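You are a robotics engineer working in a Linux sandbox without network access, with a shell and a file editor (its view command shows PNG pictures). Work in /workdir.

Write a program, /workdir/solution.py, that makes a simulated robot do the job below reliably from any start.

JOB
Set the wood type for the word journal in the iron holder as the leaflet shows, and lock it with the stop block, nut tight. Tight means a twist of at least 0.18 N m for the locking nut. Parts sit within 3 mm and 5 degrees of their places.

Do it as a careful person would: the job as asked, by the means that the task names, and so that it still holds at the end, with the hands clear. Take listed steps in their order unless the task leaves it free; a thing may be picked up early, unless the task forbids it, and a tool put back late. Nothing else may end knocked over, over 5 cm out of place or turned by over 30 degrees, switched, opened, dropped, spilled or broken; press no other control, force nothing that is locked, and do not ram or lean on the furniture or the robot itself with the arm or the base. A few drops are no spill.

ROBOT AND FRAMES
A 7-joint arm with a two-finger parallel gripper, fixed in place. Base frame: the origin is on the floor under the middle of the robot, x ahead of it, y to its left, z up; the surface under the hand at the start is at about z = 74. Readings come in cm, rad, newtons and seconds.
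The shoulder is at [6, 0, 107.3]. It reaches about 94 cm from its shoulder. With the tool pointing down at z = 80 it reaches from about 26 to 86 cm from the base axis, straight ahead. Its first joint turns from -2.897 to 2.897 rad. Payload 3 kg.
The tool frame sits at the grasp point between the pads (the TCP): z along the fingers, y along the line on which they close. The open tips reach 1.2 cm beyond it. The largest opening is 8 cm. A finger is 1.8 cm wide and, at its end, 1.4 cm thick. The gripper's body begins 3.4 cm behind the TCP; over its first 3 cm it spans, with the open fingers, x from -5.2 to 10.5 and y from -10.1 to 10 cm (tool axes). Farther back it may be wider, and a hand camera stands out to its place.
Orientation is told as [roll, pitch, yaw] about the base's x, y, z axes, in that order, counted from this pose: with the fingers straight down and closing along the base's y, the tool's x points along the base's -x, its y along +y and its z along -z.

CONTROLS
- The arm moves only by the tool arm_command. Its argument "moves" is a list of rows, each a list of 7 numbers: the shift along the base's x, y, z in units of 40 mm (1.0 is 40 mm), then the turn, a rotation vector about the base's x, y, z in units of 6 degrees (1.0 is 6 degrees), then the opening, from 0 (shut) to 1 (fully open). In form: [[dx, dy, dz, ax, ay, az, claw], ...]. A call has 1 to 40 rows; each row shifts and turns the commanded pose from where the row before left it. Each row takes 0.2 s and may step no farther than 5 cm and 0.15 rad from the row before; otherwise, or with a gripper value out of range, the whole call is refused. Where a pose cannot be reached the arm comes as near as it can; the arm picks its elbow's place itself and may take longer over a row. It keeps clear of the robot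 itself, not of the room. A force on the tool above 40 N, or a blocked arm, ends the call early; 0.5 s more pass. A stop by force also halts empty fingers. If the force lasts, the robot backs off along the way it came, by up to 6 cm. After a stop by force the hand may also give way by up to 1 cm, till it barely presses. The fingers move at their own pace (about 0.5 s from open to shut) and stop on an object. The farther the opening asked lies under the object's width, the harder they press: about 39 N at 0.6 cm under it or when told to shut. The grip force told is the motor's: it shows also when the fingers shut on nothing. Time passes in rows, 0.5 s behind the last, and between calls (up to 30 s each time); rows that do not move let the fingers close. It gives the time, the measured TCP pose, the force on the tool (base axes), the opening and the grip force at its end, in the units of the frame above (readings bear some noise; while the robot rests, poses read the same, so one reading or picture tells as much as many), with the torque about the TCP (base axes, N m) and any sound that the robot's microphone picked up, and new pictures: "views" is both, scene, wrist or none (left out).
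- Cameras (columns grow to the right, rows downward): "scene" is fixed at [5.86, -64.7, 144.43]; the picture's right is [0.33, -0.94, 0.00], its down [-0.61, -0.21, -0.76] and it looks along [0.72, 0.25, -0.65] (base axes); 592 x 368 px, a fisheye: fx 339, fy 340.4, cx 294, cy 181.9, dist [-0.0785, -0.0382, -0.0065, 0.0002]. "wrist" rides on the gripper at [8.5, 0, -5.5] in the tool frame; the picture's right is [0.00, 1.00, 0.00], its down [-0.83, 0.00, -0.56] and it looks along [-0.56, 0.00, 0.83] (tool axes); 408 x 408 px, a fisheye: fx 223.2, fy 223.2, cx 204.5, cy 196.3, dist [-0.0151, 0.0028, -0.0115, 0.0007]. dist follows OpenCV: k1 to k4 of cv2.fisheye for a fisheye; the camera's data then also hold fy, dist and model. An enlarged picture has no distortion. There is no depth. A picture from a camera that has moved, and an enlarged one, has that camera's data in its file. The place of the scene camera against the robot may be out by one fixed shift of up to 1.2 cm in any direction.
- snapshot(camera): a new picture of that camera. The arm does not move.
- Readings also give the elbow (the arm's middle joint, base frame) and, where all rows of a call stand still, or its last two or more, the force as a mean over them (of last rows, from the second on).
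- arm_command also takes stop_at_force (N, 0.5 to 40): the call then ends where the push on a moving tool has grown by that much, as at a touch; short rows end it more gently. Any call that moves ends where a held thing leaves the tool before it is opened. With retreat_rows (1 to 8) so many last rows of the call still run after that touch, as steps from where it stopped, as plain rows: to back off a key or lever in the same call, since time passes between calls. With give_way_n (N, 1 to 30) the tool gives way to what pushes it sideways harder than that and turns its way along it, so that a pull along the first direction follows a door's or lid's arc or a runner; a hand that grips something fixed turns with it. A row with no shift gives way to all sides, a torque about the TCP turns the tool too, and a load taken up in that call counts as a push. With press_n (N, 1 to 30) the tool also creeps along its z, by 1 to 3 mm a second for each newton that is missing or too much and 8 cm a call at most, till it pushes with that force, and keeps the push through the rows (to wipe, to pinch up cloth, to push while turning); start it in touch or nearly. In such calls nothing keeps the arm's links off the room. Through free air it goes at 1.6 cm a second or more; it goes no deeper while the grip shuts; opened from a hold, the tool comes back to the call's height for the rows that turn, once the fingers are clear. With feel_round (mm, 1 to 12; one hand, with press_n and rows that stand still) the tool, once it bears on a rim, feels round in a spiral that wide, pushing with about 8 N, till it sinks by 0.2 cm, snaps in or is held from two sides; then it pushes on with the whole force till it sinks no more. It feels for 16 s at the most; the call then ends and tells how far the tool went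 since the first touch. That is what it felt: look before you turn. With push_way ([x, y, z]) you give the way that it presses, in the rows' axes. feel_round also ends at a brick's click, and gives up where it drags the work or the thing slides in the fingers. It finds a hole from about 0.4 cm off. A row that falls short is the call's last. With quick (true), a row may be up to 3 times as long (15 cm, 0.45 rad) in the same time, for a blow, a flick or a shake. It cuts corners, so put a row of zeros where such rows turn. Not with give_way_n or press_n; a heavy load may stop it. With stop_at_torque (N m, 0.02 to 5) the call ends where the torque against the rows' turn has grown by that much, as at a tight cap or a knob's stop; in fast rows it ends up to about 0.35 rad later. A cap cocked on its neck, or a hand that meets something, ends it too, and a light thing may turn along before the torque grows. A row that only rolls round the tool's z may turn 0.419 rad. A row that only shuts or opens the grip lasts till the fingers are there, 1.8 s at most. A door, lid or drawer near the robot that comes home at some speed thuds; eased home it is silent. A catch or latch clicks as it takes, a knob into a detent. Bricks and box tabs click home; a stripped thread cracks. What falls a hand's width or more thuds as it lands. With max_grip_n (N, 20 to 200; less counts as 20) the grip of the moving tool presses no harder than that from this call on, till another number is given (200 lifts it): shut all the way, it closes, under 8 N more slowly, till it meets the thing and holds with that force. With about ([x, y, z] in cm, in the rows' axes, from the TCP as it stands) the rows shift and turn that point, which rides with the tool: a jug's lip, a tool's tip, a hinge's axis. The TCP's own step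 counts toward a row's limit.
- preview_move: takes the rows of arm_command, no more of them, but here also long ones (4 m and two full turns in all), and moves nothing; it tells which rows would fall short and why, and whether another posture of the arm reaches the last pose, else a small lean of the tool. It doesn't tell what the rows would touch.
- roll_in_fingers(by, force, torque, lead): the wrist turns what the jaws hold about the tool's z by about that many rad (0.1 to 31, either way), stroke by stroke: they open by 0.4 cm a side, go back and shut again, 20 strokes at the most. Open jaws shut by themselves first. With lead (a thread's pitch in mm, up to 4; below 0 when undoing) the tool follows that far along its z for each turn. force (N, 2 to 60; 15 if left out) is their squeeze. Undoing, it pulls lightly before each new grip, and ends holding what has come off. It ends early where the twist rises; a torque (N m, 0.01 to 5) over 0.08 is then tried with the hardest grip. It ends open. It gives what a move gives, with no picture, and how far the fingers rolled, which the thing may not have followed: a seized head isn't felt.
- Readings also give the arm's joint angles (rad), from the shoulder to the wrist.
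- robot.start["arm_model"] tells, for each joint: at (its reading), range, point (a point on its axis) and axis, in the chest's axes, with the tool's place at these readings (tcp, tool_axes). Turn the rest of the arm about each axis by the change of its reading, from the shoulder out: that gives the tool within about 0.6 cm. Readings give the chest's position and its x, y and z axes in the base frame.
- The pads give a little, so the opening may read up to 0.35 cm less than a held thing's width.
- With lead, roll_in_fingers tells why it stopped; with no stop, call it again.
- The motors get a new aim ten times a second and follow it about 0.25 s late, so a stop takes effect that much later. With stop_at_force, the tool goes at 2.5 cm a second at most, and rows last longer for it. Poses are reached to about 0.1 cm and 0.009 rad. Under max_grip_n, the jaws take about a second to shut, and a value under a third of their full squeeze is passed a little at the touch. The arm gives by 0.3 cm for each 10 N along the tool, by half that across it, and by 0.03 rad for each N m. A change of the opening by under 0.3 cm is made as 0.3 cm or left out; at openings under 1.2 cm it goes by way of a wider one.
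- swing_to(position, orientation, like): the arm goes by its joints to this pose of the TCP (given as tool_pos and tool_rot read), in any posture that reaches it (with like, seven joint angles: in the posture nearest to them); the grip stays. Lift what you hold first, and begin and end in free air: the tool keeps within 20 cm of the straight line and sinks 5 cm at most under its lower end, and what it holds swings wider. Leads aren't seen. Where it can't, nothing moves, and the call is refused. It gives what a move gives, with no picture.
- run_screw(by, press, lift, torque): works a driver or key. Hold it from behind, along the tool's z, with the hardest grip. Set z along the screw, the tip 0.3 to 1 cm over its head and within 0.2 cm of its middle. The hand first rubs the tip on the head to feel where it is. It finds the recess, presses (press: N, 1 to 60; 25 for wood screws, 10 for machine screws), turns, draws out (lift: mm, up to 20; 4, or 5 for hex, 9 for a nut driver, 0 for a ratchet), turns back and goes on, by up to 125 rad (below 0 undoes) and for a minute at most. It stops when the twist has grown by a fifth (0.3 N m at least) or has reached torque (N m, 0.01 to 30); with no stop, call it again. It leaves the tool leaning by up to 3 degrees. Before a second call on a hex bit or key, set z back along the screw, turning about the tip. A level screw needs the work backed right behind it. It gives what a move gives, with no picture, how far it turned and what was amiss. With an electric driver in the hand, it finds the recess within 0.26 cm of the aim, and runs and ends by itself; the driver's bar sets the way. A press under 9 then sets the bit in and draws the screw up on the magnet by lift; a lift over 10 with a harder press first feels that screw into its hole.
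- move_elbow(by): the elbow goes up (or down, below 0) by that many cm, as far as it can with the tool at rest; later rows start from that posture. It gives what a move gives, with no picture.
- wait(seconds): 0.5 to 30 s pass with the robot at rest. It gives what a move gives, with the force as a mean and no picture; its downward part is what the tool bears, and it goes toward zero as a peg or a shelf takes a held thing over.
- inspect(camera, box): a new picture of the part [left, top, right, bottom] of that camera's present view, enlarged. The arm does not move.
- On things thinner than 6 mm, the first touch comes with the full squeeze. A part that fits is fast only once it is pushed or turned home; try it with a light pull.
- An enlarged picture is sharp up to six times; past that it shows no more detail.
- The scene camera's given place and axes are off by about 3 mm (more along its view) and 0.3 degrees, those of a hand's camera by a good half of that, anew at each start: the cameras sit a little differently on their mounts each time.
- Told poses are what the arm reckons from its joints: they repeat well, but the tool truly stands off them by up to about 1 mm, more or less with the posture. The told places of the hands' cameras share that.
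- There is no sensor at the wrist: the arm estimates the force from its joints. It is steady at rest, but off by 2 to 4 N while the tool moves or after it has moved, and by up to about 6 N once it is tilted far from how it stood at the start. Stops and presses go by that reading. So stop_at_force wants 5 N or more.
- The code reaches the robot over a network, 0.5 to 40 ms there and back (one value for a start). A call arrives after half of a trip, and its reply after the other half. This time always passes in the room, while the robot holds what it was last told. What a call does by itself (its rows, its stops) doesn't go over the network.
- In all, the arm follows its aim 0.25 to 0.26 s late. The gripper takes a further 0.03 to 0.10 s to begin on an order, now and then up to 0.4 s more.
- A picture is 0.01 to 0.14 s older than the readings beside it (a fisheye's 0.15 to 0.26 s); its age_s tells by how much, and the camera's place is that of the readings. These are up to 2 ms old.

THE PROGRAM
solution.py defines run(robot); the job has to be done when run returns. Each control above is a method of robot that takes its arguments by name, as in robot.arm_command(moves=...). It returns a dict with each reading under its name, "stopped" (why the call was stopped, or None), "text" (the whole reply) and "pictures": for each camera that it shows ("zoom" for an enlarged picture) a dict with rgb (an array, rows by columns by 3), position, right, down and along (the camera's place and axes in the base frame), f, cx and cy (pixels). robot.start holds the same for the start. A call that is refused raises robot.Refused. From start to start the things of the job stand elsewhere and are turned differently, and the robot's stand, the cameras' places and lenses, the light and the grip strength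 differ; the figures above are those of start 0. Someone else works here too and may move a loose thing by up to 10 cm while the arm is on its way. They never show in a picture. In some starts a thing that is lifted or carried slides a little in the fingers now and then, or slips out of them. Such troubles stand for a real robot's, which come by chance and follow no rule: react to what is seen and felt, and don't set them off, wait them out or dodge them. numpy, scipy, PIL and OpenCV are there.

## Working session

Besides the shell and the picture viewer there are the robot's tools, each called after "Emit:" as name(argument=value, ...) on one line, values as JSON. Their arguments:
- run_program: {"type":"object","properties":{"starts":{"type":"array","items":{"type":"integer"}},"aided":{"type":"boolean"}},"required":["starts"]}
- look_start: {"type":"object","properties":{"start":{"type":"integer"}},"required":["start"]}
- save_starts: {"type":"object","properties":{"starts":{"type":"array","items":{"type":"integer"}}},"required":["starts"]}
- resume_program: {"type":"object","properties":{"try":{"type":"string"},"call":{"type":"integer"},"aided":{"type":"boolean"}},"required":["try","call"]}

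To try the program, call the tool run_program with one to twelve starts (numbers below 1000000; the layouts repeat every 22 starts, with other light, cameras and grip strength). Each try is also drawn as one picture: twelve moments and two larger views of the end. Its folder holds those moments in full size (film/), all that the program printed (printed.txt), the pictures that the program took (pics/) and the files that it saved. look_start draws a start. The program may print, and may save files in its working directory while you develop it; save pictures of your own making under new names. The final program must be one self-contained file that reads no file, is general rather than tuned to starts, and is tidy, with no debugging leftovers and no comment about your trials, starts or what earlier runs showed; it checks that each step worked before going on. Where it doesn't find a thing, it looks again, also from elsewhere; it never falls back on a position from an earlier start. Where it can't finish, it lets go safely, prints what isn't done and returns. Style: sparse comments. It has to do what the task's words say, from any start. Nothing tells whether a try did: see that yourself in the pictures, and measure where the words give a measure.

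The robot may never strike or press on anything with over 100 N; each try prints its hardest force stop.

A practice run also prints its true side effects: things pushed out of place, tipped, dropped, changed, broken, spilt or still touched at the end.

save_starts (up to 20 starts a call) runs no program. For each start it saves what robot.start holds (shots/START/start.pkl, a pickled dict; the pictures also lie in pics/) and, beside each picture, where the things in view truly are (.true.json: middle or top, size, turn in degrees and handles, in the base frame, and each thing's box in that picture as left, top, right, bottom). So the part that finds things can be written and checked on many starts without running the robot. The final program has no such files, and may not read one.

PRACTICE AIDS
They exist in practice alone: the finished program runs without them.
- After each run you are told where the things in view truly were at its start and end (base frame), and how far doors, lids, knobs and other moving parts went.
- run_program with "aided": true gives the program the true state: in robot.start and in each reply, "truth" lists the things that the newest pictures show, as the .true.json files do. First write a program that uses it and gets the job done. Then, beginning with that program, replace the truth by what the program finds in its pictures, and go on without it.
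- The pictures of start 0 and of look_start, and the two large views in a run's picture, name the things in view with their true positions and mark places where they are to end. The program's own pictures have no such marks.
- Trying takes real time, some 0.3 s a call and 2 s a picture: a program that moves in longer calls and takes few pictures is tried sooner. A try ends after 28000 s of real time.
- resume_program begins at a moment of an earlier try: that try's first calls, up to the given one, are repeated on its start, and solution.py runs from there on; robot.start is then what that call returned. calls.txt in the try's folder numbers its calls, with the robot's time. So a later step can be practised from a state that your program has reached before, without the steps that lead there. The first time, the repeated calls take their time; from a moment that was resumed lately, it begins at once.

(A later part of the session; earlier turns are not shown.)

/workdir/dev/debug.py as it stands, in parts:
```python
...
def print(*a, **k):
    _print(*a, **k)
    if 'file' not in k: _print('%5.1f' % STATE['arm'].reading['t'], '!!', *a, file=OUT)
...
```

```bash
cd /workdir; cat src/60_arm.py src/62_bench.py src/64_plans.py
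```

```text
# ---------------------------------------------------------------- the arm

DOWN = np.diag([-1.0, 1.0, -1.0])
SHOULDER = np.array([6.0, 0.0, 107.3])
OPEN, TIP = 8.0, 1.2


class Trouble(Exception):
    """A step went wrong and may be tried again."""


def attitude(yaw, lean=0.0):
    """The tool turned by yaw and leaning about its closing line; a lean over 0 raises the camera."""
    return turn(Z * yaw) @ turn(Y * lean) @ DOWN


def tip_between(a, b):
    return unit(np.cross(a, b)) * angle_between(a, b)


def tip_and_roll(tool):
    """The tool's tip from straight down, and its roll from the arm's own heading, within the wrist's range."""
    tip = tip_between(-Z, tool.R[:, 2])
    yaw = heading(turn(-tip) @ -tool.R[:, 0])
    return tip, wrap(yaw - heading(tool.p - SHOULDER) - np.pi / 4) + np.pi / 4


def spare_reach(tool):
    """How far the arm is from being stretched out; below 0 it can't take that pose."""
    if not -112 * DEG < tip_and_roll(tool)[1] < 202 * DEG:
        return -1.0
    x, y, z = tool.local(SHOULDER)
    return 71.6 - np.hypot(np.hypot(x, y) - 8.8, z + 20.7)


def polyline(points, count):
    """So many points, evenly spaced, along the line through the given ones; the first is left out."""
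    points = np.array(points)
    along = np.r_[0, np.cumsum(np.linalg.norm(np.diff(points, axis=0), axis=1) + 1e-6)]
    return np.column_stack([np.interp(np.linspace(0, along[-1], count + 1)[1:], along, c) for c in points.T])


def length(points):
    return np.linalg.norm(np.diff(points, axis=0), axis=1).sum()


def glide(start, goal, step=4.5, via=()):
    """Poses from start to goal, a row apart, that keep the wrist within its range."""
    (tip0, roll0), (tip1, roll1) = tip_and_roll(start), tip_and_roll(goal)
    yaw0, yaw1 = roll0 + heading(start.p - SHOULDER), roll1 + heading(goal.p - SHOULDER)
    turning = np.hypot(yaw1 - yaw0, np.linalg.norm(tip1 - tip0))
    way = [start.p, *via, goal.p]
    count = int(max(length(way) / step, turning / 0.11)) + 1
    return [Pose(p, turn(tip0 + s * (tip1 - tip0)) @ attitude(yaw0 + s * (yaw1 - yaw0)))
            for p, s in zip(polyline(way, count), np.arange(1, count + 1) / count)]


class Arm:
    def __init__(self, robot):
        self.robot, self.reading = robot, robot.start
        self.lens = View(robot.start['pictures']['wrist'])
        self.mount, self.gain = Pose(), 1.0
        self.opening = OPEN

    @property
    def tool(self):
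        return Pose(self.reading['tool_pos'], Rotation.from_euler('xyz', self.reading['tool_rot']).as_matrix() @ DOWN)

    @property
    def width(self):
        return self.reading['gripper_width']

    @property
    def is_wound_up(self):
        joints = self.reading['joint angles']
        return abs(joints[0]) > 2.4 or abs(joints[2]) > 1.7

    def rows(self, path):
        return [[*((b.p - a.p) / 4).tolist(), *(turn_vector(b.R @ a.R.T) / (6 * DEG)).tolist(), self.opening / OPEN]
                for a, b in zip([self.tool] + path, path)]

    def can_follow(self, path):
        sparse = path[::-1][::len(path) // 40 + 1][::-1]
        return 'would fall short' not in self.robot.preview_move(moves=self.rows(sparse))

    def follow(self, path, still=2, **options):
        """Returns whether the arm went all the way."""
        rows = self.rows(path) + [[0.0] * 6 + [self.opening / OPEN]] * still
        for first in range(0, len(rows), 40):
            self.reading = self.robot.arm_command(moves=rows[first:first + 40], **options)
            if self.reading['stopped']:
                return False
        return True

    def move(self, goal, step=4.5, still=1, **options):
        return self.follow(glide(self.tool, goal, step), still, **options)

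    def shift(self, by, step=4.5, **options):
        return self.move(self.tool.moved(by), step, **options)

    def swing(self, goal, like):
        angles = Rotation.from_matrix(goal.R @ DOWN).as_euler('xyz')
        with contextlib.suppress(self.robot.Refused):
            self.reading = self.robot.swing_to(position=goal.p.tolist(), orientation=angles.tolist(), like=like)
        self.check()

    def settle(self, goal):
        """Joint friction leaves the tool a little short of a pose; this makes up for it."""
        for _ in range(4):
            if length([goal.p, self.tool.p]) < 0.04 and np.abs(turn_vector(goal.R @ self.tool.R.T)).max() < 0.01:
                break
            self.move(goal)
            self.check()

    def check(self):
        if self.reading['stopped']:
            raise Trouble(self.reading['stopped'])

    def grip(self, opening):
        self.opening = float(np.clip(opening, 0, OPEN))
        self.follow([])

    def zoom(self, point, size, covers=()):
        """An enlarged picture of so many cm round a point."""
        camera = self.tool @ CAMERA
        middle = self.lens.project(point, camera)
        if np.linalg.norm(middle - self.lens.centre) > 190:
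            raise Trouble('the camera does not face the place')
        half = np.clip(self.lens.f[0] * np.arctan2(size / 2, np.linalg.norm(point - camera.p)), 20, 150)
        frame = np.clip([middle - half, middle + half], 0, self.lens.shape[::-1]).astype(int)
        picture = self.robot.inspect(camera='wrist', box=frame.ravel().tolist())['pictures']['zoom']
        return View(picture, self.mount, self.gain, [*hand_covers(self.tool, self.width), *covers])


# ---------------------------------------------------------------- what stands where, and room for the hand

FINGER_POINTS = np.vstack([box(-0.9, 0.9, 0, 1.45, -0.7, TIP).surface(0.45),
                           box(-1.1, 1.1, 0.5, 2.7, -3.4, -1.2).surface(0.8)])
BODY_POINTS = np.vstack([box(-2.0, 2.0, -10.1, 10.1, -5.5, -3.4).surface(1.1),
                         box(-3.2, 3.2, -10.4, 10.4, -14, -6).surface(2.5),
                         box(-5.2, -2.8, -1.7, 1.7, -8.2, -4.3).surface(1.2),
                         box(-1.3, 1.3, -1.3, 1.3, -2.7, 0).at(CAMERA).surface(1.0),
                         box(-6, 6, -6, 6, -28, -13).surface(4.0)])


def finger_points(opening):
    return np.vstack([(FINGER_POINTS + opening / 2 * Y) * [1, side, 1] for side in (1, -1)])


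def gap(points, boxes):
    middle = points.mean(0)
    spread = np.linalg.norm(points - middle, axis=1).max()
    return min((b.distance(points).min() for b in boxes if b.distance(middle) < spread + 3), default=3.0)


class Bench:
    """The loose parts are told in the base frame, the seated ones in the holder's."""

    def __init__(self):
        self.holder, self.board = Pose(), Pose()
        self.leaflet, self.cloths = [], []
        self.loose, self.seated = [], {}

    def slab(self):
        return Box(self.board.moved(-Z * BOARD_HEIGHT), [*BOARD_HALF, BOARD_HEIGHT])

    def row(self):
        return [part.at(self.holder) for part in self.seated.values()]

    def fittings(self):
        return [b.at(self.holder) for b in HOLDER_BOXES] + [part.box for part in self.row()]

    def level(self, point):
        """The height of what a part lies on at that point."""
        bases = [self.slab(), HOLDER_BOXES[0].at(self.holder)] + [p.box for p in self.row()]
        tops = [b.pose.p[2] + b.half[2] for b in bases if (np.abs(b.pose.local(point)[:2]) < b.half[:2] + 0.3).all()]
        return max(tops, default=TABLE)

    def things(self, without=None):
        return self.fittings() + [p.box for p in self.loose if p is not without]

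    def solids(self, without=None):
        return [box(-200, 200, -200, 200, 0, TABLE), self.slab()] + self.leaflet + self.things(without)

    def is_free(self, tool, opening, load=None):
        """Whether the hand, and the points of what it carries, are well clear of everything."""
        hand = [finger_points(opening), BODY_POINTS] + ([] if load is None else [load])
        return gap(tool(np.vstack(hand)), self.solids() + self.cloths) > 0.6

    def lane(self, start, goal):
        """Points by way of which a carried part passes over as few things as it can."""
        things, (a, b) = self.things(), self.holder.local([start, goal])

        def cost(via):
            way = [start, *via, goal]
            below = polyline(way, 40) * [1, 1, 0] + (self.board.p[2] + 0.5) * Z
            return length(way) * (1 + 6 * np.mean(np.min([t.distance(below) for t in things], 0) < 2.5))

        return min([[]] + [list(self.holder([[a[0], y, max(a[2], b[2])], [b[0], y, max(a[2], b[2])]]))
                           for y in (-13, -10, -7, 7, 10)], key=cost)

    def route(self, start, goal, opening, load=None):
        """A way between two poses: level if it is free, else higher and farther from the leaflet."""
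        via = [] if load is None else self.lane(start.p, goal.p)
        for back, lift in ((0, 0), (0, 3), (5, 1), (5, 6), (10, 4), (10, 10), (16, 14)):
            detour = lift * Z - back * self.holder.R[:, 1]
            a, b = start.moved(detour), goal.moved(detour)
            path = glide(a, b, via=[p + detour for p in via])
            if lift:
                path = glide(start, a) + path + glide(b, goal)
            if all(self.is_free(pose, opening, load) for pose in path[:-1]):
                break
        return path


# ---------------------------------------------------------------- choosing views, grasps and places to set down

HOVER = 6.5


def viewpoints(bench, now, point, toward, distance):
    """Tool poses from which the camera sees the point from about that direction, the best first."""
    options = []
    for roll, lean, off_axis in itertools.product(np.arange(-100, 201, 20) * DEG, (-0.5, -0.25, 0, 0.25, 0.5, 0.75),
                                                  (0, 0.2)):
        R = attitude(heading(point - SHOULDER) + roll, lean)
        sight = R @ turn(Y * off_axis) @ CAMERA.R[:, 2]
        tool = Pose(point - distance * sight - R @ CAMERA.p, R)
        cost = angle_between(-sight, toward) + 0.3 * abs(lean) - 0.3 * off_axis
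        options.append((cost + 0.08 * abs(roll - tip_and_roll(now)[1]), tool))
    for _, tool in sorted(options, key=lambda option: option[0]):
        if (spare_reach(tool) > 1.5 and bench.is_free(tool.moved(-2 * Z), OPEN) and bench.is_free(tool, OPEN)
                and not any(b.hides(point + Z, tool(CAMERA.p)) for b in bench.leaflet)):
            yield tool


class Grasp:
    def __init__(self, tool, opening, cost):
        self.tool, self.opening, self.cost = tool, opening, cost

    def is_like(self, tool):
        return length([self.tool.p, tool.p]) < 0.7 and (self.tool.R * tool.R).sum(0).min() > 0.95


def span(part, tool):
    """How wide the part is between the jaws."""
    return np.ptp(part.pose(part.kind.shape.corners) @ tool.R[:, 1])


def rate_grasp(bench, solids, part, tool):
    """The grasp at that pose with its cost, or None where the hand has no room or the arm no reach."""
    reach = spare_reach(tool)
    if reach < 0 or spare_reach(tool.moved(HOVER * Z)) < 0:
        return None
    body = gap(tool(BODY_POINTS), solids + [part.box])
    if body < 0.4:
        return None
    for play in (1.6, 1.1, 0.7):
        opening = span(part, tool) + play
        if gap(tool(finger_points(opening)), solids) > 0.12:
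            cloth = gap(tool(BODY_POINTS), bench.cloths)
            cost = (1.6 - play) + max(1.5 - body, 0) + 0.4 * max(2 - reach, 0) + 1.5 * max(0.5 - cloth, 0)
            return Grasp(tool, opening, cost)
    return None


def seating_tool(bench, kind, in_hand):
    """The tool's pose that puts a part so held in its seat, taking the turn of it that suits the arm best."""
    place = bench.holder @ seat(kind.name)
    spins = np.array([0, np.pi] if kind.two_way else [0])
    if kind.name == 'nut':
        spins = spins + np.pi - heading(in_hand.R[0])
    tools = [place @ Pose(R=turn(Z * spin)) @ in_hand.inverse() for spin in spins]
    return min(tools, key=lambda tool: abs(tip_and_roll(tool)[1] - np.pi / 3))


def grasp_height(kind):
    """How far over a part's middle the TCP is: the tips stay over the rails, or over the nut's hub."""
    return (0.5 if kind.name == 'nut' else RAIL_TOP - BED + 0.18) + TIP - kind.half[2]


def square_grasps(bench, part):
    """Grasps from straight over the face, across the channel, with which the part can be seated; the best first."""
    kind, solids, grasps = part.kind, bench.solids(part), []
    if part.tilt > 40 * DEG:
        return []
    spins = np.arange(24) * np.pi / 12 if kind.name == 'nut' else (0, np.pi)
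    # A narrow block is held off centre, so that the fingers don't stand out toward the one before it.
    aside = max(1.15 - kind.half[0], 0)
    for spin in spins:
        hold = Pose((-aside, 0, grasp_height(kind)), attitude(spin))
        grasp = rate_grasp(bench, solids, part, part.pose @ hold)
        if (grasp and spare_reach(seating_tool(bench, kind, hold.inverse())) > 0
                and gap(grasp.tool(BODY_POINTS), bench.cloths) > -0.3):
            grasp.cost += 0.1 * abs(tip_and_roll(grasp.tool)[1] - np.pi / 3) + abs(grasp.tool.R[2, 1])
            grasp.cost += 0.3 * (not kind.two_way and spin == 0)
            grasps.append(grasp)
    return sorted(grasps, key=lambda grasp: grasp.cost)


def closing_lines(part):
    """Directions in which the jaws may close on a part, each with its cost."""
    R, around = part.pose.R, [turn(Z * a) @ X for a in np.arange(24) * np.pi / 12]
    if part.kind.name == 'nut':
        level = unit(np.cross(Z, R[:, 2] + 1e-6 * X))
        lines = [unit(v - (v @ R[:, 2]) * R[:, 2]) for v in around] if abs(R[2, 2]) > 0.5 else [R[:, 2], -R[:, 2]]
        lines += [level, -level]
    else:
        lines = [*R.T, *-R.T]
    square = [(v, abs(v[2])) for v in lines if abs(v[2]) < 0.55]
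    return square + [(v, 1.2 + 2 * min(angle_between(v, w) for w in lines)) for v in around
                     if min(angle_between(v, w) for w in lines) > 8 * DEG]


def release_lean(kind, in_hand):
    """The lean at which to set a part so held down as upright as it gets: (cost, lean, height of the TCP)."""
    options = []
    for lean in np.arange(-32, 49, 4) * DEG:
        R = attitude(0, lean)
        touch = kind.depth(R @ in_hand.R) - (R @ in_hand.p)[2]
        height = max(touch, 0.15 - (FINGER_POINTS @ R[2]).min(), 0.5 - (BODY_POINTS @ R[2]).min())
        cost = 2.5 * kind.tilt(R @ in_hand.R) + 4 * kind.wobble(R @ in_hand.R) + 1.5 * (height - touch)
        options.append((cost + 0.3 * abs(lean), lean, height))
    return min(options)


def shifting_grasps(bench, part):
    """Grasps of any sort, to stand a part up or bring it into the open; the best first."""
    solids, grasps = bench.solids(part), []
    middle = part.pose(0.25 * Z)
    top = part.pose(part.kind.shape.corners)[:, 2].max()
    for (line, line_cost), lean in itertools.product(closing_lines(part), np.arange(-32, 49, 8) * DEG):
        ahead = turn(line * lean) @ unit(line[2] * line - Z)
        R = np.column_stack([np.cross(line, ahead), line, ahead])
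        low = (finger_points(3.0) @ R[2]).min()
        for bite in np.arange(min(top - TABLE - 0.2, 1.9), 0.35, -0.2):
            tool = Pose(middle - 0.3 * ahead, R)
            tool.p[2] = top - bite - low
            grasp = rate_grasp(bench, solids, part, tool)
            if grasp:
                grasp.cost += release_lean(part.kind, tool.inverse() @ part.pose)[0] + line_cost + 0.3 * abs(lean)
                grasp.cost += 1.2 * max(1.5 - bite, 0) + 8 * max(0.8 - bite, 0)
                grasps.append(grasp)
                break
    return sorted(grasps, key=lambda grasp: grasp.cost)


def releases(bench, held, now, opening):
    """Tool poses that set the held part down on a free spot of the board, the best first."""
    in_hand, solids, options = held.pose, bench.things() + bench.leaflet + bench.cloths, []
    _, lean, height = release_lean(held.kind, in_hand)
    for x, y in itertools.product(np.arange(-28, 29, 2.0), np.arange(-8.5, 9, 2.125)):
        spot = bench.board((x, y, 0))
        room = min(b.distance(spot + Z) for b in solids)
        if room < 3:
            continue
        for roll in np.arange(-90, 181, 15) * DEG:
            R = attitude(heading(spot - SHOULDER) + roll, lean)
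            tool = Pose(spot - R @ in_hand.p * [1, 1, 0] + height * Z, R)
            across = R @ in_hand.R[:, 1] if held.kind.name != 'nut' else bench.holder.R[:, 1]
            outward = tool.R[:, 2] @ unit((spot - SHOULDER) * [1, 1, 0])
            cost = 0.4 * max(6.5 - room, 0) + 0.02 * np.linalg.norm(spot - now.p) + 1.5 * max(outward - 0.3, 0)
            cost += 0.08 * max(np.linalg.norm((spot - SHOULDER)[:2]) - 58, 0) + 0.1 * abs(roll - np.pi / 4)
            options.append((cost + 0.5 * (1 - abs(across @ bench.holder.R[:, 1])), tool))
    for _, tool in sorted(options, key=lambda option: option[0]):
        hand = np.vstack([finger_points(opening), BODY_POINTS])
        if spare_reach(tool) > 2 and gap(tool(hand), solids) > 0.8:
            yield tool
```

View /workdir/runs/032_start5020/film.png

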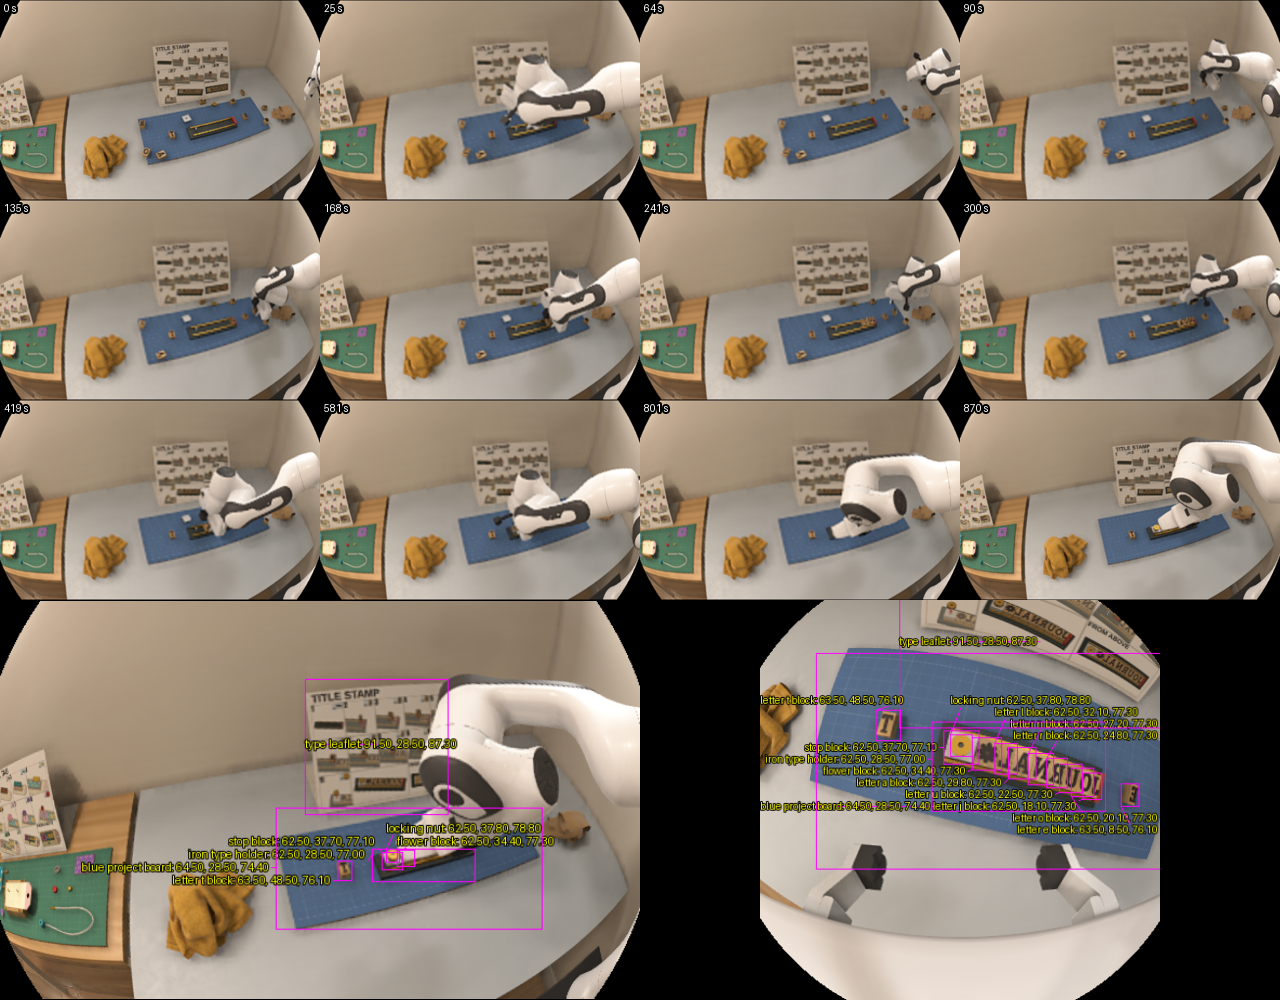

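```bash
cd /workdir; cat > solution.py <<'E'
def run(robot):
    r = robot.start
    print(r['text'])
    print({k: v for k, v in r.items() if k not in ('pictures', 'text', 'arm_model')})
E
```

```text
(no output)
```

Emit:
resume_program(try="032_start5020", call=382)

```text
start 5020: the program ran to its end; ended at 720 s after 0 calls; force stops 0; side effects: ty nut is still touched; picture: runs/033_start5020/film.png
truly, at the start (base frame, cm): letter j block middle [80.7, -0.8, 75.2], turned -94.0 degrees; letter o block middle [57.5, 61.1, 76.1], turned 54.0 degrees; letter u block middle [65.8, -9.5, 75.2], turned -18.0 degrees; letter r block middle [71.9, 60.1, 76.1], turned -103.0 degrees; letter n block middle [74.8, 10.5, 76.1], turned -173.0 degrees; letter a block middle [54.9, 55.4, 76.1], turned -166.0 degrees; letter l block middle [79.5, 26.9, 75.2], turned -175.0 degrees; flower block middle [56.9, -3.4, 76.1], turned -148.0 degrees; stop block middle [70.2, 39.5, 75.9], turned 98.0 degrees; locking nut middle [75.8, 21.8, 75.6], turned -90.0 degrees; brown muslin middle [56.0, -23.3, 76.6], its own corners [[53.9, -23.8, 74.1], [57.5, -31.0, 74.8], [53.3, -17.5, 79.5], [59.1, -11.4, 74.1]], 13% lying open; letter e block middle [63.5, 8.5, 76.1], turned -90.0 degrees
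truly, at the end (base frame, cm): letter j block middle [62.5, 18.1, 77.3], turned -90.0 degrees; letter o block middle [62.5, 20.1, 77.3], turned 90.0 degrees; letter n block middle [62.5, 27.2, 77.3], turned -90.0 degrees; letter a block middle [62.5, 29.8, 77.3], turned -90.0 degrees; letter l block middle [62.5, 32.1, 77.3], turned -90.0 degrees; flower block middle [62.5, 34.4, 77.3], turned -90.0 degrees; stop block middle [62.5, 37.7, 77.1], turned 90.0 degrees; locking nut middle [62.5, 37.8, 78.8], turned -59.0 degrees; iron type holder middle [62.5, 28.5, 77.0], turned -90.0 degrees; blue project board middle [64.5, 28.5, 74.4], turned -90.0 degrees; letter t block middle [63.5, 48.5, 76.1], turned -90.0 degrees; letter e block middle [63.5, 8.5, 76.1], turned -90.0 degrees; type leaflet middle [91.5, 28.5, 87.3], turned -90.0 degrees; yellow t-shirt middle [59.3, 79.9, 77.2], its own corners (two of the hem, then the upper outer ends) [[51.4, 79.5, 74.1], [58.6, 80.3, 74.1], [64.2, 70.1, 74.1], [53.8, 87.6, 74.1]], the middle of its top edge [67.7, 77.7, 74.5], 20% lying open
t: 719.7
tool_pos: [62.5, 37.72, 79.98]
tool_rot: [-0.009, 0.013, -2.126]
force: [-0.2, 2.7, -1.9]
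moment: [-0.09, 0.05, 0.07]
gripper_width: 2.41
grip_force: 17.9
joint angles: [1.482, 1.361, -1.239, 1.58, 1.367, 1.246, 2.094]
elbow: [16.6, 30.69, 111.3]
chest position: [-0.01, -0.01, 107.3]
chest axes: [[1.0, 0.0, 0.0], [0.0, 1.0, 0.0], [0.0, 0.0, 1.0]]
fingers rolled: 3.368
strokes: 9
stopped: the arm has no room for the strokes
{'stopped': 'the arm has no room for the strokes', 't': 719.7, 'tool_pos': [62.5, 37.72, 79.98], 'tool_rot': [-0.009, 0.013, -2.126], 'force': [-0.2, 2.7, -1.9], 'moment': [-0.09, 0.05, 0.07], 'gripper_width': 2.41, 'grip_force': 17.9, 'joint angles': [1.482, 1.361, -1.239, 1.58, 1.367, 1.246, 2.094], 'elbow': [16.6, 30.69, 111.3], 'chest position': [-0.01, -0.01, 107.3], 'chest axes': [[1.0, 0.0, 0.0], [0.0, 1.0, 0.0], [0.0, 0.0, 1.0]], 'fingers rolled': 3.368, 'strokes': 9}
```

Emit:
resume_program(try="032_start5020", call=380)

```text
start 5020: the program ran to its end; ended at 675 s after 0 calls; force stops 0; side effects: none; picture: runs/034_start5020/film.png
truly, at the start (base frame, cm): letter j block middle [80.7, -0.8, 75.2], turned -94.0 degrees; letter o block middle [57.5, 61.1, 76.1], turned 54.0 degrees; letter u block middle [65.8, -9.5, 75.2], turned -18.0 degrees; letter r block middle [71.9, 60.1, 76.1], turned -103.0 degrees; letter n block middle [74.8, 10.5, 76.1], turned -173.0 degrees; letter a block middle [54.9, 55.4, 76.1], turned -166.0 degrees; letter l block middle [79.5, 26.9, 75.2], turned -175.0 degrees; flower block middle [56.9, -3.4, 76.1], turned -148.0 degrees; stop block middle [70.2, 39.5, 75.9], turned 98.0 degrees; locking nut middle [75.8, 21.8, 75.6], turned -90.0 degrees; brown muslin middle [56.0, -23.3, 76.6], its own corners [[53.9, -23.8, 74.1], [57.5, -31.0, 74.8], [53.3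, -17.5, 79.5], [59.1, -11.4, 74.1]], 13% lying open; letter e block middle [63.5, 8.5, 76.1], turned -90.0 degrees
truly, at the end (base frame, cm): letter r block middle [62.5, 24.8, 77.3], turned -90.0 degrees; letter n block middle [62.5, 27.2, 77.3], turned -90.0 degrees; letter a block middle [62.5, 29.8, 77.3], turned -90.0 degrees; letter l block middle [62.6, 32.1, 77.3], turned -90.0 degrees; flower block middle [62.5, 34.4, 77.3], turned -90.0 degrees; stop block middle [62.6, 37.7, 77.1], turned 90.0 degrees; locking nut middle [62.5, 37.8, 78.8], turned -59.0 degrees; iron type holder middle [62.5, 28.5, 77.0], turned -90.0 degrees; blue project board middle [64.5, 28.5, 74.4], turned -90.0 degrees; letter t block middle [63.5, 48.5, 76.1], turned -90.0 degrees; type leaflet middle [91.5, 28.5, 87.3], turned -90.0 degrees; yellow t-shirt middle [59.3, 79.9, 77.2], its own corners (two of the hem, then the upper outer ends) [[51.4, 79.5, 74.1], [58.6, 80.3, 74.1], [64.2, 70.1, 74.1], [53.8, 87.6, 74.1]], the middle of its top edge [67.7, 77.7, 74.5], 20% lying open
t: 675.3
tool_pos: [62.53, 37.76, 79.83]
tool_rot: [0.002, -0.012, 1.66]
force: [1.1, 0.2, 0.3]
mean force: [1.11, 0.2, 0.29]
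moment: [0.19, 0.09, 0.03]
gripper_width: 3.71
grip_force: 0.0
joint angles: [0.281, 0.808, 0.346, 1.656, -0.356, 0.735, -0.866]
elbow: [32.3, 10.48, 123.5]
chest position: [-0.01, -0.01, 107.3]
chest axes: [[1.0, 0.0, 0.0], [0.0, 1.0, 0.0], [0.0, 0.0, 1.0]]
fingers rolled: 3.875
strokes: 4
stopped: the twist at the wrist rose to the torque asked for
{'stopped': 'the twist at the wrist rose to the torque asked for', 't': 675.3, 'tool_pos': [62.53, 37.76, 79.83], 'tool_rot': [0.002, -0.012, 1.66], 'force': [1.1, 0.2, 0.3], 'mean force': [1.11, 0.2, 0.29], 'moment': [0.19, 0.09, 0.03], 'gripper_width': 3.71, 'grip_force': 0.0, 'joint angles': [0.281, 0.808, 0.346, 1.656, -0.356, 0.735, -0.866], 'elbow': [32.3, 10.48, 123.5], 'chest position': [-0.01, -0.01, 107.3], 'chest axes': [[1.0, 0.0, 0.0], [0.0, 1.0, 0.0], [0.0, 0.0, 1.0]], 'fingers rolled': 3.875, 'strokes': 4}
```

```bash
cd /workdir; cat src/70_search.py; sed -n 1,85p src/34_kinds.py
```

```text
# ---------------------------------------------------------------- looking

class Missing(Exception):
    """Something was sought everywhere in vain."""


class Looker:
    def __init__(self, robot):
        self.arm, self.bench = Arm(robot), Bench()
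        self.held = None
        self.blanks = []

    def way_to(self, goal):
        load = self.held.box.surface(1.0) if self.held else None
        return self.bench.route(self.arm.tool, goal, self.arm.width, load)

    def travel(self, goal):
        self.go(self.way_to(goal))

    def go(self, path):
        self.arm.follow(path)
        self.arm.check()
        if np.linalg.norm(self.arm.tool.p - path[-1].p) > 1.0:
            raise Trouble('the arm fell short of its goal')

    def unwind(self):
        """On long ways round the elbow drifts to one side; this brings it back up, well away from everything."""
        bearing = heading(self.bench.board.p - SHOULDER)
        rest = Pose(SHOULDER + turn(Z * bearing) @ (42, 0, 5), attitude(bearing))
        trace('unwind', self.arm.reading['joint angles'])
        self.arm.follow(self.way_to(rest))
        self.arm.swing(rest, like=[bearing, -0.3, 0.0, 2.4, 0.0, 0.9, 0.0])
        trace('unwound', self.arm.reading['joint angles'], self.arm.tool.p - rest.p, self.arm.reading['text'][:200])

    def face(self, point, toward, distance):
        """Turns the camera on a point from about that direction; returns whether there is room and reach for it."""
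        if self.arm.is_wound_up:
            self.unwind()
        for tool in itertools.islice(viewpoints(self.bench, self.arm.tool, point, unit(toward), distance), 12):
            path = self.way_to(tool)
            if self.arm.can_follow(path):
                self.go(path)
                return True
        return False

    def slants(self):
        """Directions to look from: above, the robot's side, and the two ends of the board."""
        x, y, _ = self.bench.board.R.T
        return [Z - 0.1 * y, unit(Z - 0.8 * y), unit(Z + 0.7 * x - 0.2 * y), unit(Z - 0.7 * x - 0.2 * y)]

    def prepare(self):
        arm, bench = self.arm, self.bench
        overview = self.find_board()
        bench.leaflet = [box(-60, 60, BOARD_HALF[1] + 2, 60, -1, LEAFLET_SIZE[1]).at(bench.board)]
        self.find_holder()
        views = self.find_leaflet()
        self.calibrate()
        for view in views:
            view.camera = view.told @ arm.mount
        bench.leaflet = leaflet_boxes(views, bench.board) or bench.leaflet
        bench.cloths = [Mounds(View(overview, arm.mount, arm.gain), bench.board, bench.leaflet)]
        bench.board = fit_board(self.survey((-33, -11, 11, 33), (-11, 9), self.slants()[0]), bench.board)

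    def find_board(self):
        arm, sweep = self.arm, itertools.cycle((0, 0.8, 1.5, -0.8, -1.5))
        patches = blue_patches(View(arm.reading['pictures']['wrist']))
        for _ in range(12):
            middle = patches[0].pose.p if patches else SHOULDER + 60 * turn(Z * next(sweep)) @ X
            bearing = heading(middle - SHOULDER)
            radius = np.clip(np.linalg.norm((middle - SHOULDER)[:2]) - 14, 35, 55)
            self.go(glide(arm.tool, Pose(SHOULDER + turn(Z * bearing) @ (radius, 0, 5), attitude(bearing, 0.1))))
            picture = arm.robot.snapshot(camera='wrist')['pictures']['wrist']
            patches = blue_patches(View(picture))
            if patches and np.abs(patches[0].half[:2] - BOARD_HALF).max() < 1.3:
                board = patches[0].pose
                self.bench.board = board @ Pose(R=turn(Z * np.pi * (board.R[:, 1] @ (board.p - SHOULDER) < 0)))
                arm.gain = table_gain(View(picture), self.bench.board)
                return picture
        raise Missing('the board')

    def find_holder(self):
        """Returns whether the holder stands elsewhere than was known."""
        arm, bench = self.arm, self.bench
        known = bench.holder
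        for toward in self.slants():
            if not self.face(bench.board.p, toward, 34):
                continue
            rough = rough_holder(arm.zoom(bench.board.p, 60), bench.board)
            for guess in [known, rough] if known.p.any() else [rough]:
                bench.holder = guess or known
                if guess and self.fit_holder([arm.zoom(guess.p, 30)], (0.9, 0.6, 0.4, 0.25, 0.2), (1, 1, 0.05)):
                    if np.abs(bench.holder(HOLDER.corners) - known(HOLDER.corners)).max() > 0.3:
                        return True
                    bench.holder = known
                    return False
        raise Missing('the holder')

    def fit_holder(self, views, reaches, spread, mount_spread=(1e-5, 1e-5), least=0.26):
        """Corrects the holder's place (x, y, yaw) and the camera's mount; returns whether they fit the pictures."""
        bench, holder, mount = self.bench, self.bench.holder, self.arm.mount
        boxes = [p.box for p in bench.row() + bench.loose + ([self.held.at(self.arm.tool)] if self.held else [])]

        def place(x, view):
            return holder.moved(holder.R[:, :2] @ x[:2], Z * x[2]), view.told @ mount @ Pose(x[3:6], turn(x[6:]))

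        def edges(x, view):
            pose, view.camera = place(x, view)
            return HOLDER.edges(pose, view, boxes)

        spread = [*spread, *np.repeat(mount_spread, 3)]
        x, (sorts, support) = fit_edges(views, edges, place, np.zeros(9), spread, reaches)
        telling = (sorts == BRASS) | (sorts == RED)
        fit = support[telling].sum() / (np.count_nonzero(telling) + 10)
        trace('holder', fit, x[:2], x[2] / DEG, *([x[3:6], x[6:] / DEG] if len(views) > 1 else []))
        if fit > least:
            bench.holder, self.arm.mount = place(x, views[0])[0], mount @ Pose(x[3:6], turn(x[6:]))
        return fit > least

    def calibrate(self):
        """Looks at the holder from several sides, to place both it and the camera exactly."""
        holder, views = self.bench.holder, []
        for x, roll, lean, distance in ((9, 0, 0.4, 28), (9, 1.57, 0, 14), (-8, 1.57, 0, 14), (-8, 0, 0.4, 19),
                                        (-8, -1.1, 0, 19)):
            point, R = holder((x, 0, 2)), attitude(heading(holder.R[:, 1]) + roll, lean)
            tool = Pose(point - R @ CAMERA(distance * Z), R)
            if spare_reach(tool) > 0 and self.bench.is_free(tool, OPEN):
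                self.travel(tool)
                views.append(self.arm.zoom(point, 11))
        for widest in (1.2, 1.8, 0.6):
            if self.fit_holder(views, np.geomspace(widest, 0.08, 12), (1, 1, 0.05), (0.25, 0.004), least=0.42):
                return
        raise Trouble('the holder could not be measured')

    def find_leaflet(self):
        """Returns its pictures. Where it isn't found, all the room behind the board stays out of bounds."""
        bench = self.bench
        for middle, lean in ((0, -0.4), (10, -0.3), (-10, -0.3)):
            R, views = attitude(heading(bench.board.R[:, 1]), lean), []
            for x in (middle + 8, middle - 8):
                point = bench.board((x, 20, 9))
                self.travel(Pose(point - R @ CAMERA(42 * Z), R))
                views.append(self.arm.zoom(point, 46))
            found = leaflet_boxes(views, bench.board)
            if found:
                trace('leaflet', bench.holder.local(found[0].pose(np.array([[-1, -1, -1], [1, -1, -1], [0, -1, 1]]) * found[0].half)))
                bench.leaflet = found
                break
        return views

    def survey(self, xs, ys, toward):
        views = []
        for i, x in enumerate(xs):
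            for y in ys[::1 - i % 2 * 2]:
                point = self.bench.board((x, y, 0))
                if self.face(point, toward, 33):
                    views.append(self.scan(point, 15.6))
        return views

    def scan(self, middle, radius, sure=None):
        """Brings what is known of the loose things round a point up to date; returns the picture."""
        bench = self.bench
        view = self.arm.zoom(middle, 2 * radius + 5)
        plan = Plan(view, middle * [1, 1, 0] + (bench.board.p[2] + 0.8) * Z, radius + 5, 10)
        warm = (warmth(plan.rgb) > WARM) & plan.seen
        holes = dark_spots(plan.rgb, plan.scale) * ~plan.grown(~plan.seen, 1)
        for part in [p for p in bench.loose if p is not sure]:
            core = plan.behind([part.box], -0.4)
            if np.linalg.norm((part.pose.p - middle)[:2]) < radius and core.any() and plan.seen[core].all():
                if holes[core].max() < 0.08 if part.kind.name == 'stop' else warm[core].mean() < 0.5:
                    trace('gone', part.kind.name)
                    bench.loose.remove(part)
        unknown = np.linalg.norm((plan.points - middle)[..., :2], axis=-1) < radius
        unknown &= ~plan.behind(bench.leaflet + bench.things()[1:], 0.25) & ~plan.grown(plan.opened(warm, 6.5), 0.8)
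        spots = peaks(plan, plan.depth(warm & unknown), 0.5, 2.3)
        if not any(p.kind.name == 'stop' for p in bench.loose + bench.row()):
            spots += peaks(plan, holes * unknown, 0.2, 2.3)[:3]
        for point in spots:
            if any(p.box.distance(point) < 0.3 for p in bench.loose):
                continue
            if any(length([point, blank]) < 1 for blank in self.blanks):
                continue
            part = self.identify([self.picture(point)], point, bench.level(point))
            if part:
                bench.loose.append(part)
            else:
                self.blanks.append(point)
        return view

    def picture(self, point):
        """A picture of that place, with the known things round it left out, but for those under it."""
        bench = self.bench
        near = [(p.kind.shape, p.pose) for p in bench.loose + bench.row()
                if length([p.pose.p, point]) < 10 and not p.is_under(point)]
        return self.arm.zoom(point, 9, near + [(RAILS, bench.holder)])

    def identify(self, views, point, ground):
        """The part that the pictures show at that point, if any; a block on its side is one not seen elsewhere."""
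        bench = self.bench
        kinds = [k for k in KINDS.values() if k.name not in bench.seated]
        readings = recognise(views, point, ground, kinds)
        if readings and readings[0].hides_letter:
            unseen = [k for k in kinds if k in TYPES and all(p.kind is not k or p.hides_letter for p in bench.loose)]
            if readings[0].kind not in unseen:
                readings = recognise(views, point, ground, unseen) or readings
        trace('saw', len(views), bench.holder.local(point), *([readings[0].kind.name, readings[0].score, readings[0].tilt / DEG, readings[0].pose.p] if readings else []))
        return next((p for p in readings[:1] if p.score > 0.55 and p.support > 0.5), None)

    def laid_flat(self, part, views, slack):
        """The part fitted as lying flat on what is under it, or None if it is too far from that."""
        kind, R = part.kind, part.pose.R
        if kind.name == 'nut' and abs(R[2, 2]) < 0.5:
            R = turn(tip_between(R[:, 2], R[:, 2] * [1, 1, 0])) @ R
        else:
            up = np.abs(R[2]).argmax()
            R = turn(tip_between(R[:, up] * np.sign(R[2, up]), Z)) @ R
        rise = self.bench.level(part.pose.p) + kind.depth(R) - part.pose.p[2]
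        if kind.wobble(part.pose.R) > 6 * DEG or abs(rise) > slack:
            return None
        sight = part.pose.p - views[-1].camera.p
        pose = Pose(part.pose.p + sight * rise / sight[2], R)
        flat = refine(kind, pose, views, COARSE[1:] + FINE, FLAT, self.bench.fittings())
        flat.score = part.score
        return flat if flat.support > part.support - 0.08 else None

    def examine(self, part):
        """Looks closely where a part was seen; returns what lies there now."""
        bench, point = self.bench, part.pose.p
        slant = part.pose.R[:, 2] * (0.8 if part.hides_letter else 0.0)
        in_sight = any(self.face(point, Z + slant, distance) for distance in (20, 27, 34))
        bench.loose.remove(part)
        if not in_sight:
            return None
        views = [self.picture(point)]
        found = self.identify(views, point, max(bench.level(point), point[2] - part.kind.depth(part.pose.R) - 0.5))
        if found:
            plain = found.kind in TYPES and found.score > 0.72 and not found.hides_letter
            plain = plain and gap(found.box.surface(2), bench.fittings()) > 0.5
            found = plain and self.laid_flat(found, views, 0.7) or self.look_again(found, views)
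        if found:
            found.views = views
            bench.loose.append(found)
            trace('examined', found.kind.name, found.score, found.support, found.tilt / DEG, found.pose.p)
        self.scan(point, 9, sure=found)
        return found

    def look_again(self, part, views):
        """Adds a picture from another side, which tells how far away the part lies and how it leans."""
        point = part.pose.p
        sight, home = unit(views[0].camera.p - point), unit(SHOULDER - point)
        other = max(self.slants()[1:], key=lambda toward: angle_between(toward, sight) + 0.3 * (toward @ home))
        if not self.face(point, other, 20):
            return part
        views.append(self.picture(point))
        part = max((refine(part.kind, part.pose.moved(d * sight), views) for d in np.arange(-1.5, 2.1, 0.5)),
                   key=lambda p: p.support)
        part = self.identify(views, part.pose.p, part.pose.p[2] - part.kind.depth(part.pose.R))
        return part and (self.laid_flat(part, views, 0.3) or part)

    def searches(self, name, last):
        """Looks about ever more widely, pausing each time with how doubtful a reading must be to get a closer look."""
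        yield 0.0
        if last is not None and self.face(last, self.slants()[0], 33):
            self.scan(last, 15.6)
        yield 0.0
        yield 0.6
        self.bench.loose.append(Part(KINDS[name], self.bench.holder @ seat(name)))
        yield 0.0
        for toward in self.slants():
            self.blanks = []
            self.survey((-33, -11, 11, 33), (-11, 9), toward)
            yield 0.6
            self.survey((-50, -33, -11, 11, 33, 50), (-24,), toward)
            self.survey((50, -50), (-8, 14), toward)
            yield 1.0

    def locate(self, name):
        bench = self.bench

        def certainty(part):
            twins = sum(p.kind is part.kind for p in bench.loose) > 1
            return -1 - part.score if part.kind.name == name else part.score - 0.4 * (part.hides_letter or twins)

        last = next((p.pose.p for p in bench.loose if p.kind.name == name), None)
        for doubt in self.searches(name, last):
            examined = []
            for _ in range(15):
                part = min((p for p in bench.loose if p not in examined), key=certainty, default=None)
                if part is None or certainty(part) > doubt:
                    break
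                examined.append(self.examine(part))
                if examined[-1] and examined[-1].kind.name == name:
                    return examined[-1]
        raise Missing(TITLES[name])


ROW = ['J', 'O', 'U', 'R', 'N', 'A', 'L', 'flower']
STEPS = ROW + ['stop', 'nut']
TITLES = {name: f'the {name}' + ' block' * (name != 'nut') for name in STEPS}


class Kind:
    """A loose thing. Its own frame, at its middle, is the holder's once it is set."""

    def __init__(self, name, half, prisms, two_way=False):
        self.name, self.half, self.shape, self.two_way = name, np.array(half), Shape(prisms), two_way

    def depth(self, R):
        """How far it reaches below its middle."""
        return -(self.shape.corners @ R[2]).min()

    def tilt(self, R):
        """How far its face is turned from up; the stop block has two."""
        return float(np.arccos(np.clip(abs(R[2, 2]) if self.name == 'stop' else R[2, 2], -1, 1)))

    def wobble(self, R):
        """How far it is from lying flat on some side."""
        if self.name == 'nut':
            return abs((self.tilt(R) + np.pi / 4) % (np.pi / 2) - np.pi / 4)
        return float(np.arccos(min(np.abs(R[2]).max(), 1)))


def type_block(name, width, rings):
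    side = width / 2 - 0.015
    return Kind(name, (width / 2, 1.7, 1.15), [Prism(WOOD, [rectangle(-side, side, -1.685, 1.685)], -1.15, 0.83),
                                               Prism(INK, rings, 0.83, 1.16, 0.15)], name in ('O', 'flower'))


def flower_rings():
    a = np.arange(48) * np.pi / 24
    return [(0.87 + 0.44 * np.abs(np.cos(4 * a)))[:, None] * circle(1, sides=48), circle(0.28, sides=8)[::-1]]


def bore(radius, z):
    return [Prism(INK, [circle(radius, sides=16)], low, low + 0.005) for low in (z, -z - 0.005)]


KINDS = {name: type_block(name, width, [np.array([xy.split(',') for xy in ring.split()], float) / 100
                                        for ring in outline.split('/')])
         for name, (width, outline) in LETTERS.items()}
KINDS['flower'] = type_block('flower', 2.8, flower_rings())
TYPES = list(KINDS.values())
KINDS['stop'] = Kind('stop', (1.8, 1.7, 1.0),
                     [Prism(METAL, [rectangle(-1.785, 1.785, -1.685, 1.685)], -1, 1), *bore(0.37, 1.0)], True)
KINDS['nut'] = Kind('nut', (1.3, 1.3, 0.75),
                    [Prism(BRASS, [circle(1.28, sides=48)], -0.25, 0.75),
                     Prism(BRASS, [circle(0.7, sides=28)], -0.75, -0.25), *bore(0.32, 0.75)], True)

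# The holder's frame lies on the board under its middle, x toward the red end.
BED, RAIL_TOP, RED_TOP, STUD_TOP, RED_FACE, STUD_X = 1.2, 2.1, 2.63, 4.2, 11.08, -9.28
HOLDER = Shape([Prism(IRON, [rectangle(-12.55, 12.55, -3.18, 3.18)], 0, BED - 0.15, 0.4),
                Prism(BRASS, [rectangle(-RED_FACE, RED_FACE, 1.8, 2.21)], BED, RAIL_TOP, 0.3),
                Prism(BRASS, [rectangle(-RED_FACE, RED_FACE, -2.21, -1.8)], BED, RAIL_TOP, 0.3),
                Prism(RED, [rectangle(RED_FACE, 12.06, -2.21, 2.21)], BED, RED_TOP, 0.15)])
RAILS = Shape(HOLDER.prisms[1:])
HOLDER_BOXES = [box(-12.6, 12.6, -3.2, 3.2, 0, BED), box(RED_FACE, 12.06, -2.21, 2.21, BED, RED_TOP),
                box(STUD_X - 0.3, STUD_X + 0.3, -0.3, 0.3, BED, STUD_TOP),
                *(box(-RED_FACE, RED_FACE, 1.8 * s, 2.21 * s, BED, RAIL_TOP) for s in (1, -1))]
TABLE, BOARD_HALF, BOARD_HEIGHT, LEAFLET_SIZE = 74.0, np.array([33.0, 12.0]), 0.9, (42.0, 28.5)
BOARD = Shape([Prism(BLUE, [rectangle(-33, 33, -12, 12)], -0.01, 0, 1.0)])


def seat(name):
    """Where a part belongs, in the holder's frame."""
    if name in ROW:
        x = RED_FACE - sum(2 * KINDS[n].half[0] for n in ROW[:ROW.index(name)]) - KINDS[name].half[0]
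        return Pose((x, 0, BED + KINDS[name].half[2]))
    return Pose((STUD_X, 0, BED + KINDS[name].half[2] + (2 * KINDS['stop'].half[2] if name == 'nut' else 0)))


CAMERA = Pose((8.5, 0, -5.5), np.array([[0, 1, 0], [-0.8268, 0, -0.5625], [-0.5625, 0, 0.8268]]).T)
FINGER = Shape([Prism(IRON, [np.array([[0, 1.25], [0, -3.4], [3.0, -3.4], [1.6, 1.25]])], -1.05, 1.05)])
PALM = Shape([Prism(IRON, [rectangle(-2.3, 2.3, -10.2, 10.2)], -5.0, -3.4)])


def hand_covers(tool, opening):
    """The hand's parts that hide things from its camera."""
    return [(PALM, tool)] + [(FINGER, tool @ Pose(s * opening / 2 * Y, np.column_stack([s * Y, Z, s * X])))
                             for s in (1, -1)]
```

```bash
cd /workdir; cat > solution.py <<'E'
import numpy as np
def show(tag, r):
    print(tag, {k: r.get(k) for k in ('t', 'stopped', 'tool_pos', 'tool_rot', 'moment', 'gripper_width', 'grip_force', 'joint angles', 'fingers rolled', 'strokes')})
def run(robot):
    show('start', robot.start)
    for i in range(4):
        r = robot.roll_in_fingers(by=4, force=15, torque=0.22, lead=1.0)
        show(i, r)
        if r['gripper_width'] < 3: break
E
grep -h -A1 "rolled" runs/02[789]_*/trace.txt runs/030_*/trace.txt | grep rolled | awk '{print $1,$3,$4,$5,$6,$7}' | paste -sd'|' | fold -w 3000 | head -5
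```

```text
614.2 0.18 19.2 3.78 None |674.5 0.14 15.53 3.78 None |707.6 0.01 3.21 3.78 the twist|719.9 0.02 0.02 3.78 the twist|574.0 0.15 19.37 3.97 None |636.5 0.06 15.71 3.78 None |671.1 0.08 3.21 3.78 the twist|684.1 -0.03 0.04 3.78 the twist|663.8 0.41 19.37 3.86 None |740.5 -0.01 18.26 3.7 the twist|765.9 0.03 2.57 3.78 the twist|678.8 0.38 19.37 3.77 None |739.2 -0.01 15.53 3.77 None |764.3 0.08 2.6 3.7 the twist|787.7 -0.0 0.75 3.77 the twist|530.8 0.58 19.55 3.97 None |617.3 -0.02 18.24 3.78 the twist|629.4 -0.03 0.02 3.78 the twist|585.1 0.26 19.55 3.87 None |662.0 0.05 18.27 3.72 the twist|691.7 0.05 0.72 3.76 the twist|532.7 0.29 19.2 3.91 None |619.0 -0.12 18.08 3.95 the twist|630.7 0.06 0.02 3.76 the twist|649.0 0.84 19.2 3.65 None |711.1 0.22 15.71 3.77 None |737.4 -0.02 2.6 3.8 the twist|763.9 0.04 1.52 3.7 the twist|614.2 0.44 19.02 3.89 None |676.6 0.07 15.71 3.77 None |702.8 0.02 2.62 3.7 the twist|715.5 0.03 0.02 3.77 the twist|573.8 0.29 19.37 3.77 None |634.5 0.01 15.53 3.77 None |660.1 0.09 2.6 3.77 the twist|672.4 -0.02 0.0 3.77 the twist|587.1 0.47 19.37 3.78 None |665.3 0.2 18.64 3.75 the twist|685.6 0.09 0.02 3.78 the twist|563.9 0.41 19.37 3.78 None |626.5 0.08 15.71 3.78 None |652.9 0.09 2.6 3.7 the twist|686.6 -0.04 1.78 3.78 the twist|592.0 0.32 19.2 3.76 None |670.5 0.02 18.26 3.72 the twist|693.1 0.02 0.72 3.76 the twist|659.3 0.56 18.85 3.76 None |728.6 0.24 18.85 3.76 None |750.2 -0.02 0.19 3.76 the twist|762.2 -0.0 0.02 3.76 the twist|653.0 0.43 19.37 3.98 None |713.7 0.08 15.53 3.76 None |747.2 0.01 3.21 3.77 the twist|759.6 0.03 0.02 3.77 the twist|818.5 0.65 19.02 3.74 None |889.0 0.2 18.85 3.77 None |909.7 0.03 0.04 3.77 the twist|921.9 0.06 0.02 3.77 the twist|603.6 0.23 19.37 3.78 None |664.3 0.04 15.71 3.78 None |689.7 0.03 2.6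 3.69 the twist|713.0 0.03 0.77 3.78 the twist|530.7 0.43 18.85 3.77 None |591.1 0.15 15.71 3.77 None |624.2 0.05 3.21 3.77 the twist|635.8 0.04 0.0 3.77 the twist|616.2 0.29 19.55 3.76 None |694.3 0.04 18.27 3.69 the twist|740.9 0.17 5.27 3.76 the twist|654.4 0.34 19.55 3.87 None |714.7 0.13 15.71 3.78 None |740.1 -0.0 2.6 3.78 the twist|753.1 -0.0 0.02 3.72 the twist|563.0 0.39 19.55 3.78 None |623.7 0.15 15.71 3.78 None |648.8 0.04 2.62 3.71 the twist|661.2 0.03 0.04 3.82 the twist|641.1 0.24 18.85 3.93 None |711.3 0.1 18.85 4.03 None |733.4 0.06 0.8 3.89 the twist|745.1 0.01 0.04 3.73 the twist|750.5 0.33 18.85 3.92 None |812.6 0.07 15.71 3.92 None |848.4 -0.0 3.91 4.0 the twist|883.8 -0.03 3.16 3.76 the twist|615.6 0.21 19.2 3.92 None |676.4 0.17 15.71 3.96 None |709.6 -0.03 3.21 3.78 the twist|721.9 -0.0 0.0 3.78 the twist|560.3 0.29 19.2 3.77 None |621.9 0.05 15.71 3.77 None |647.5 -0.01 2.6 3.77 the twist|660.1 -0.02 0.02 3.77 the twist|639.3 0.32 18.85 3.77 None |700.1 0.06 15.71 3.77 None |733.4 0.04 3.21 3.77 the twist|745.7 0.04 0.0 3.77 the twist|594.6 0.27 18.85 3.77 None |664.0 0.08 18.85 3.77 None |684.0 -0.01 0.21 3.77 the twist|695.8 -0.01 0.04 3.77 the twist|495.4 0.49 19.5
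5 3.77 None |557.4 0.31 15.71 3.77 None |584.2 0.07 2.6 3.77 the twist|597.0 -0.02 0.0 3.77 the twist|589.2 0.25 18.85 3.86 None |649.9 0.18 15.71 3.77 None |684.6 -0.09 3.88 3.71 the twist|724.7 0.05 4.92 3.78 the twist|564.3 0.25 19.37 3.87 None |650.1 -0.11 18.08 3.78 the twist|662.2 0.08 0.02 3.78 the twist|653.8 0.41 19.55 3.78 None |739.1 0.21 18.08 3.74 the twist|751.1 0.01 0.0 3.78 the twist|586.0 0.37 19.37 3.77 None |663.5 -0.03 18.26 3.7 the twist|707.5 -0.0 4.12 3.84 the twist|565.1 0.54 19.2 3.78 None |626.3 0.26 15.71 3.78 None |652.0 0.08 2.6 3.78 the twist|664.6 0.04 0.0 3.78 the twist|674.2 0.09 19.37 3.67 None |734.7 0.02 15.53 3.78 None |766.7 0.05 2.6 3.74 the twist|778.4 0.06 0.04 3.78 the twist|558.1 0.34 19.37 3.77 None |636.6 0.17 18.26 3.7 the twist|665.6 0.03 0.72 3.77 the twist|498.0 0.26 19.55 3.77 None |583.6 0.12 18.15 3.75 the twist|595.9 -0.01 0.04 3.77 the twist|569.3 0.22 19.55 3.78 None |644.2 0.18 18.26 3.78 the twist|656.2 -0.0 0.02 3.78 the twist|611.1 0.32 19.2 3.76 None |679.4 -0.05 18.68 3.76 None |699.0 0.1 0.04 3.76 the twist|710.4 -0.0 0.02 3.76 the twist|547.9 0.12 19.37 3.98 None |609.1 0.05 15.71 3.77 None |642.0 -0.04 3.21 3.77 the twist|654.2 0.1 0.04 3.77 the twist|661.3 0.32 19.37 3.98 None |721.4 0.2 15.71 3.77 None |754.5 0.11 3.21 3.77 the twist|767.1 0.04 0.02 3.77 the twist|504.9 0.45 19.55 3.86 None |580.3 -0.02 18.26 3.78 the twist|592.0 0.01 0.0 3.78 the twist
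```

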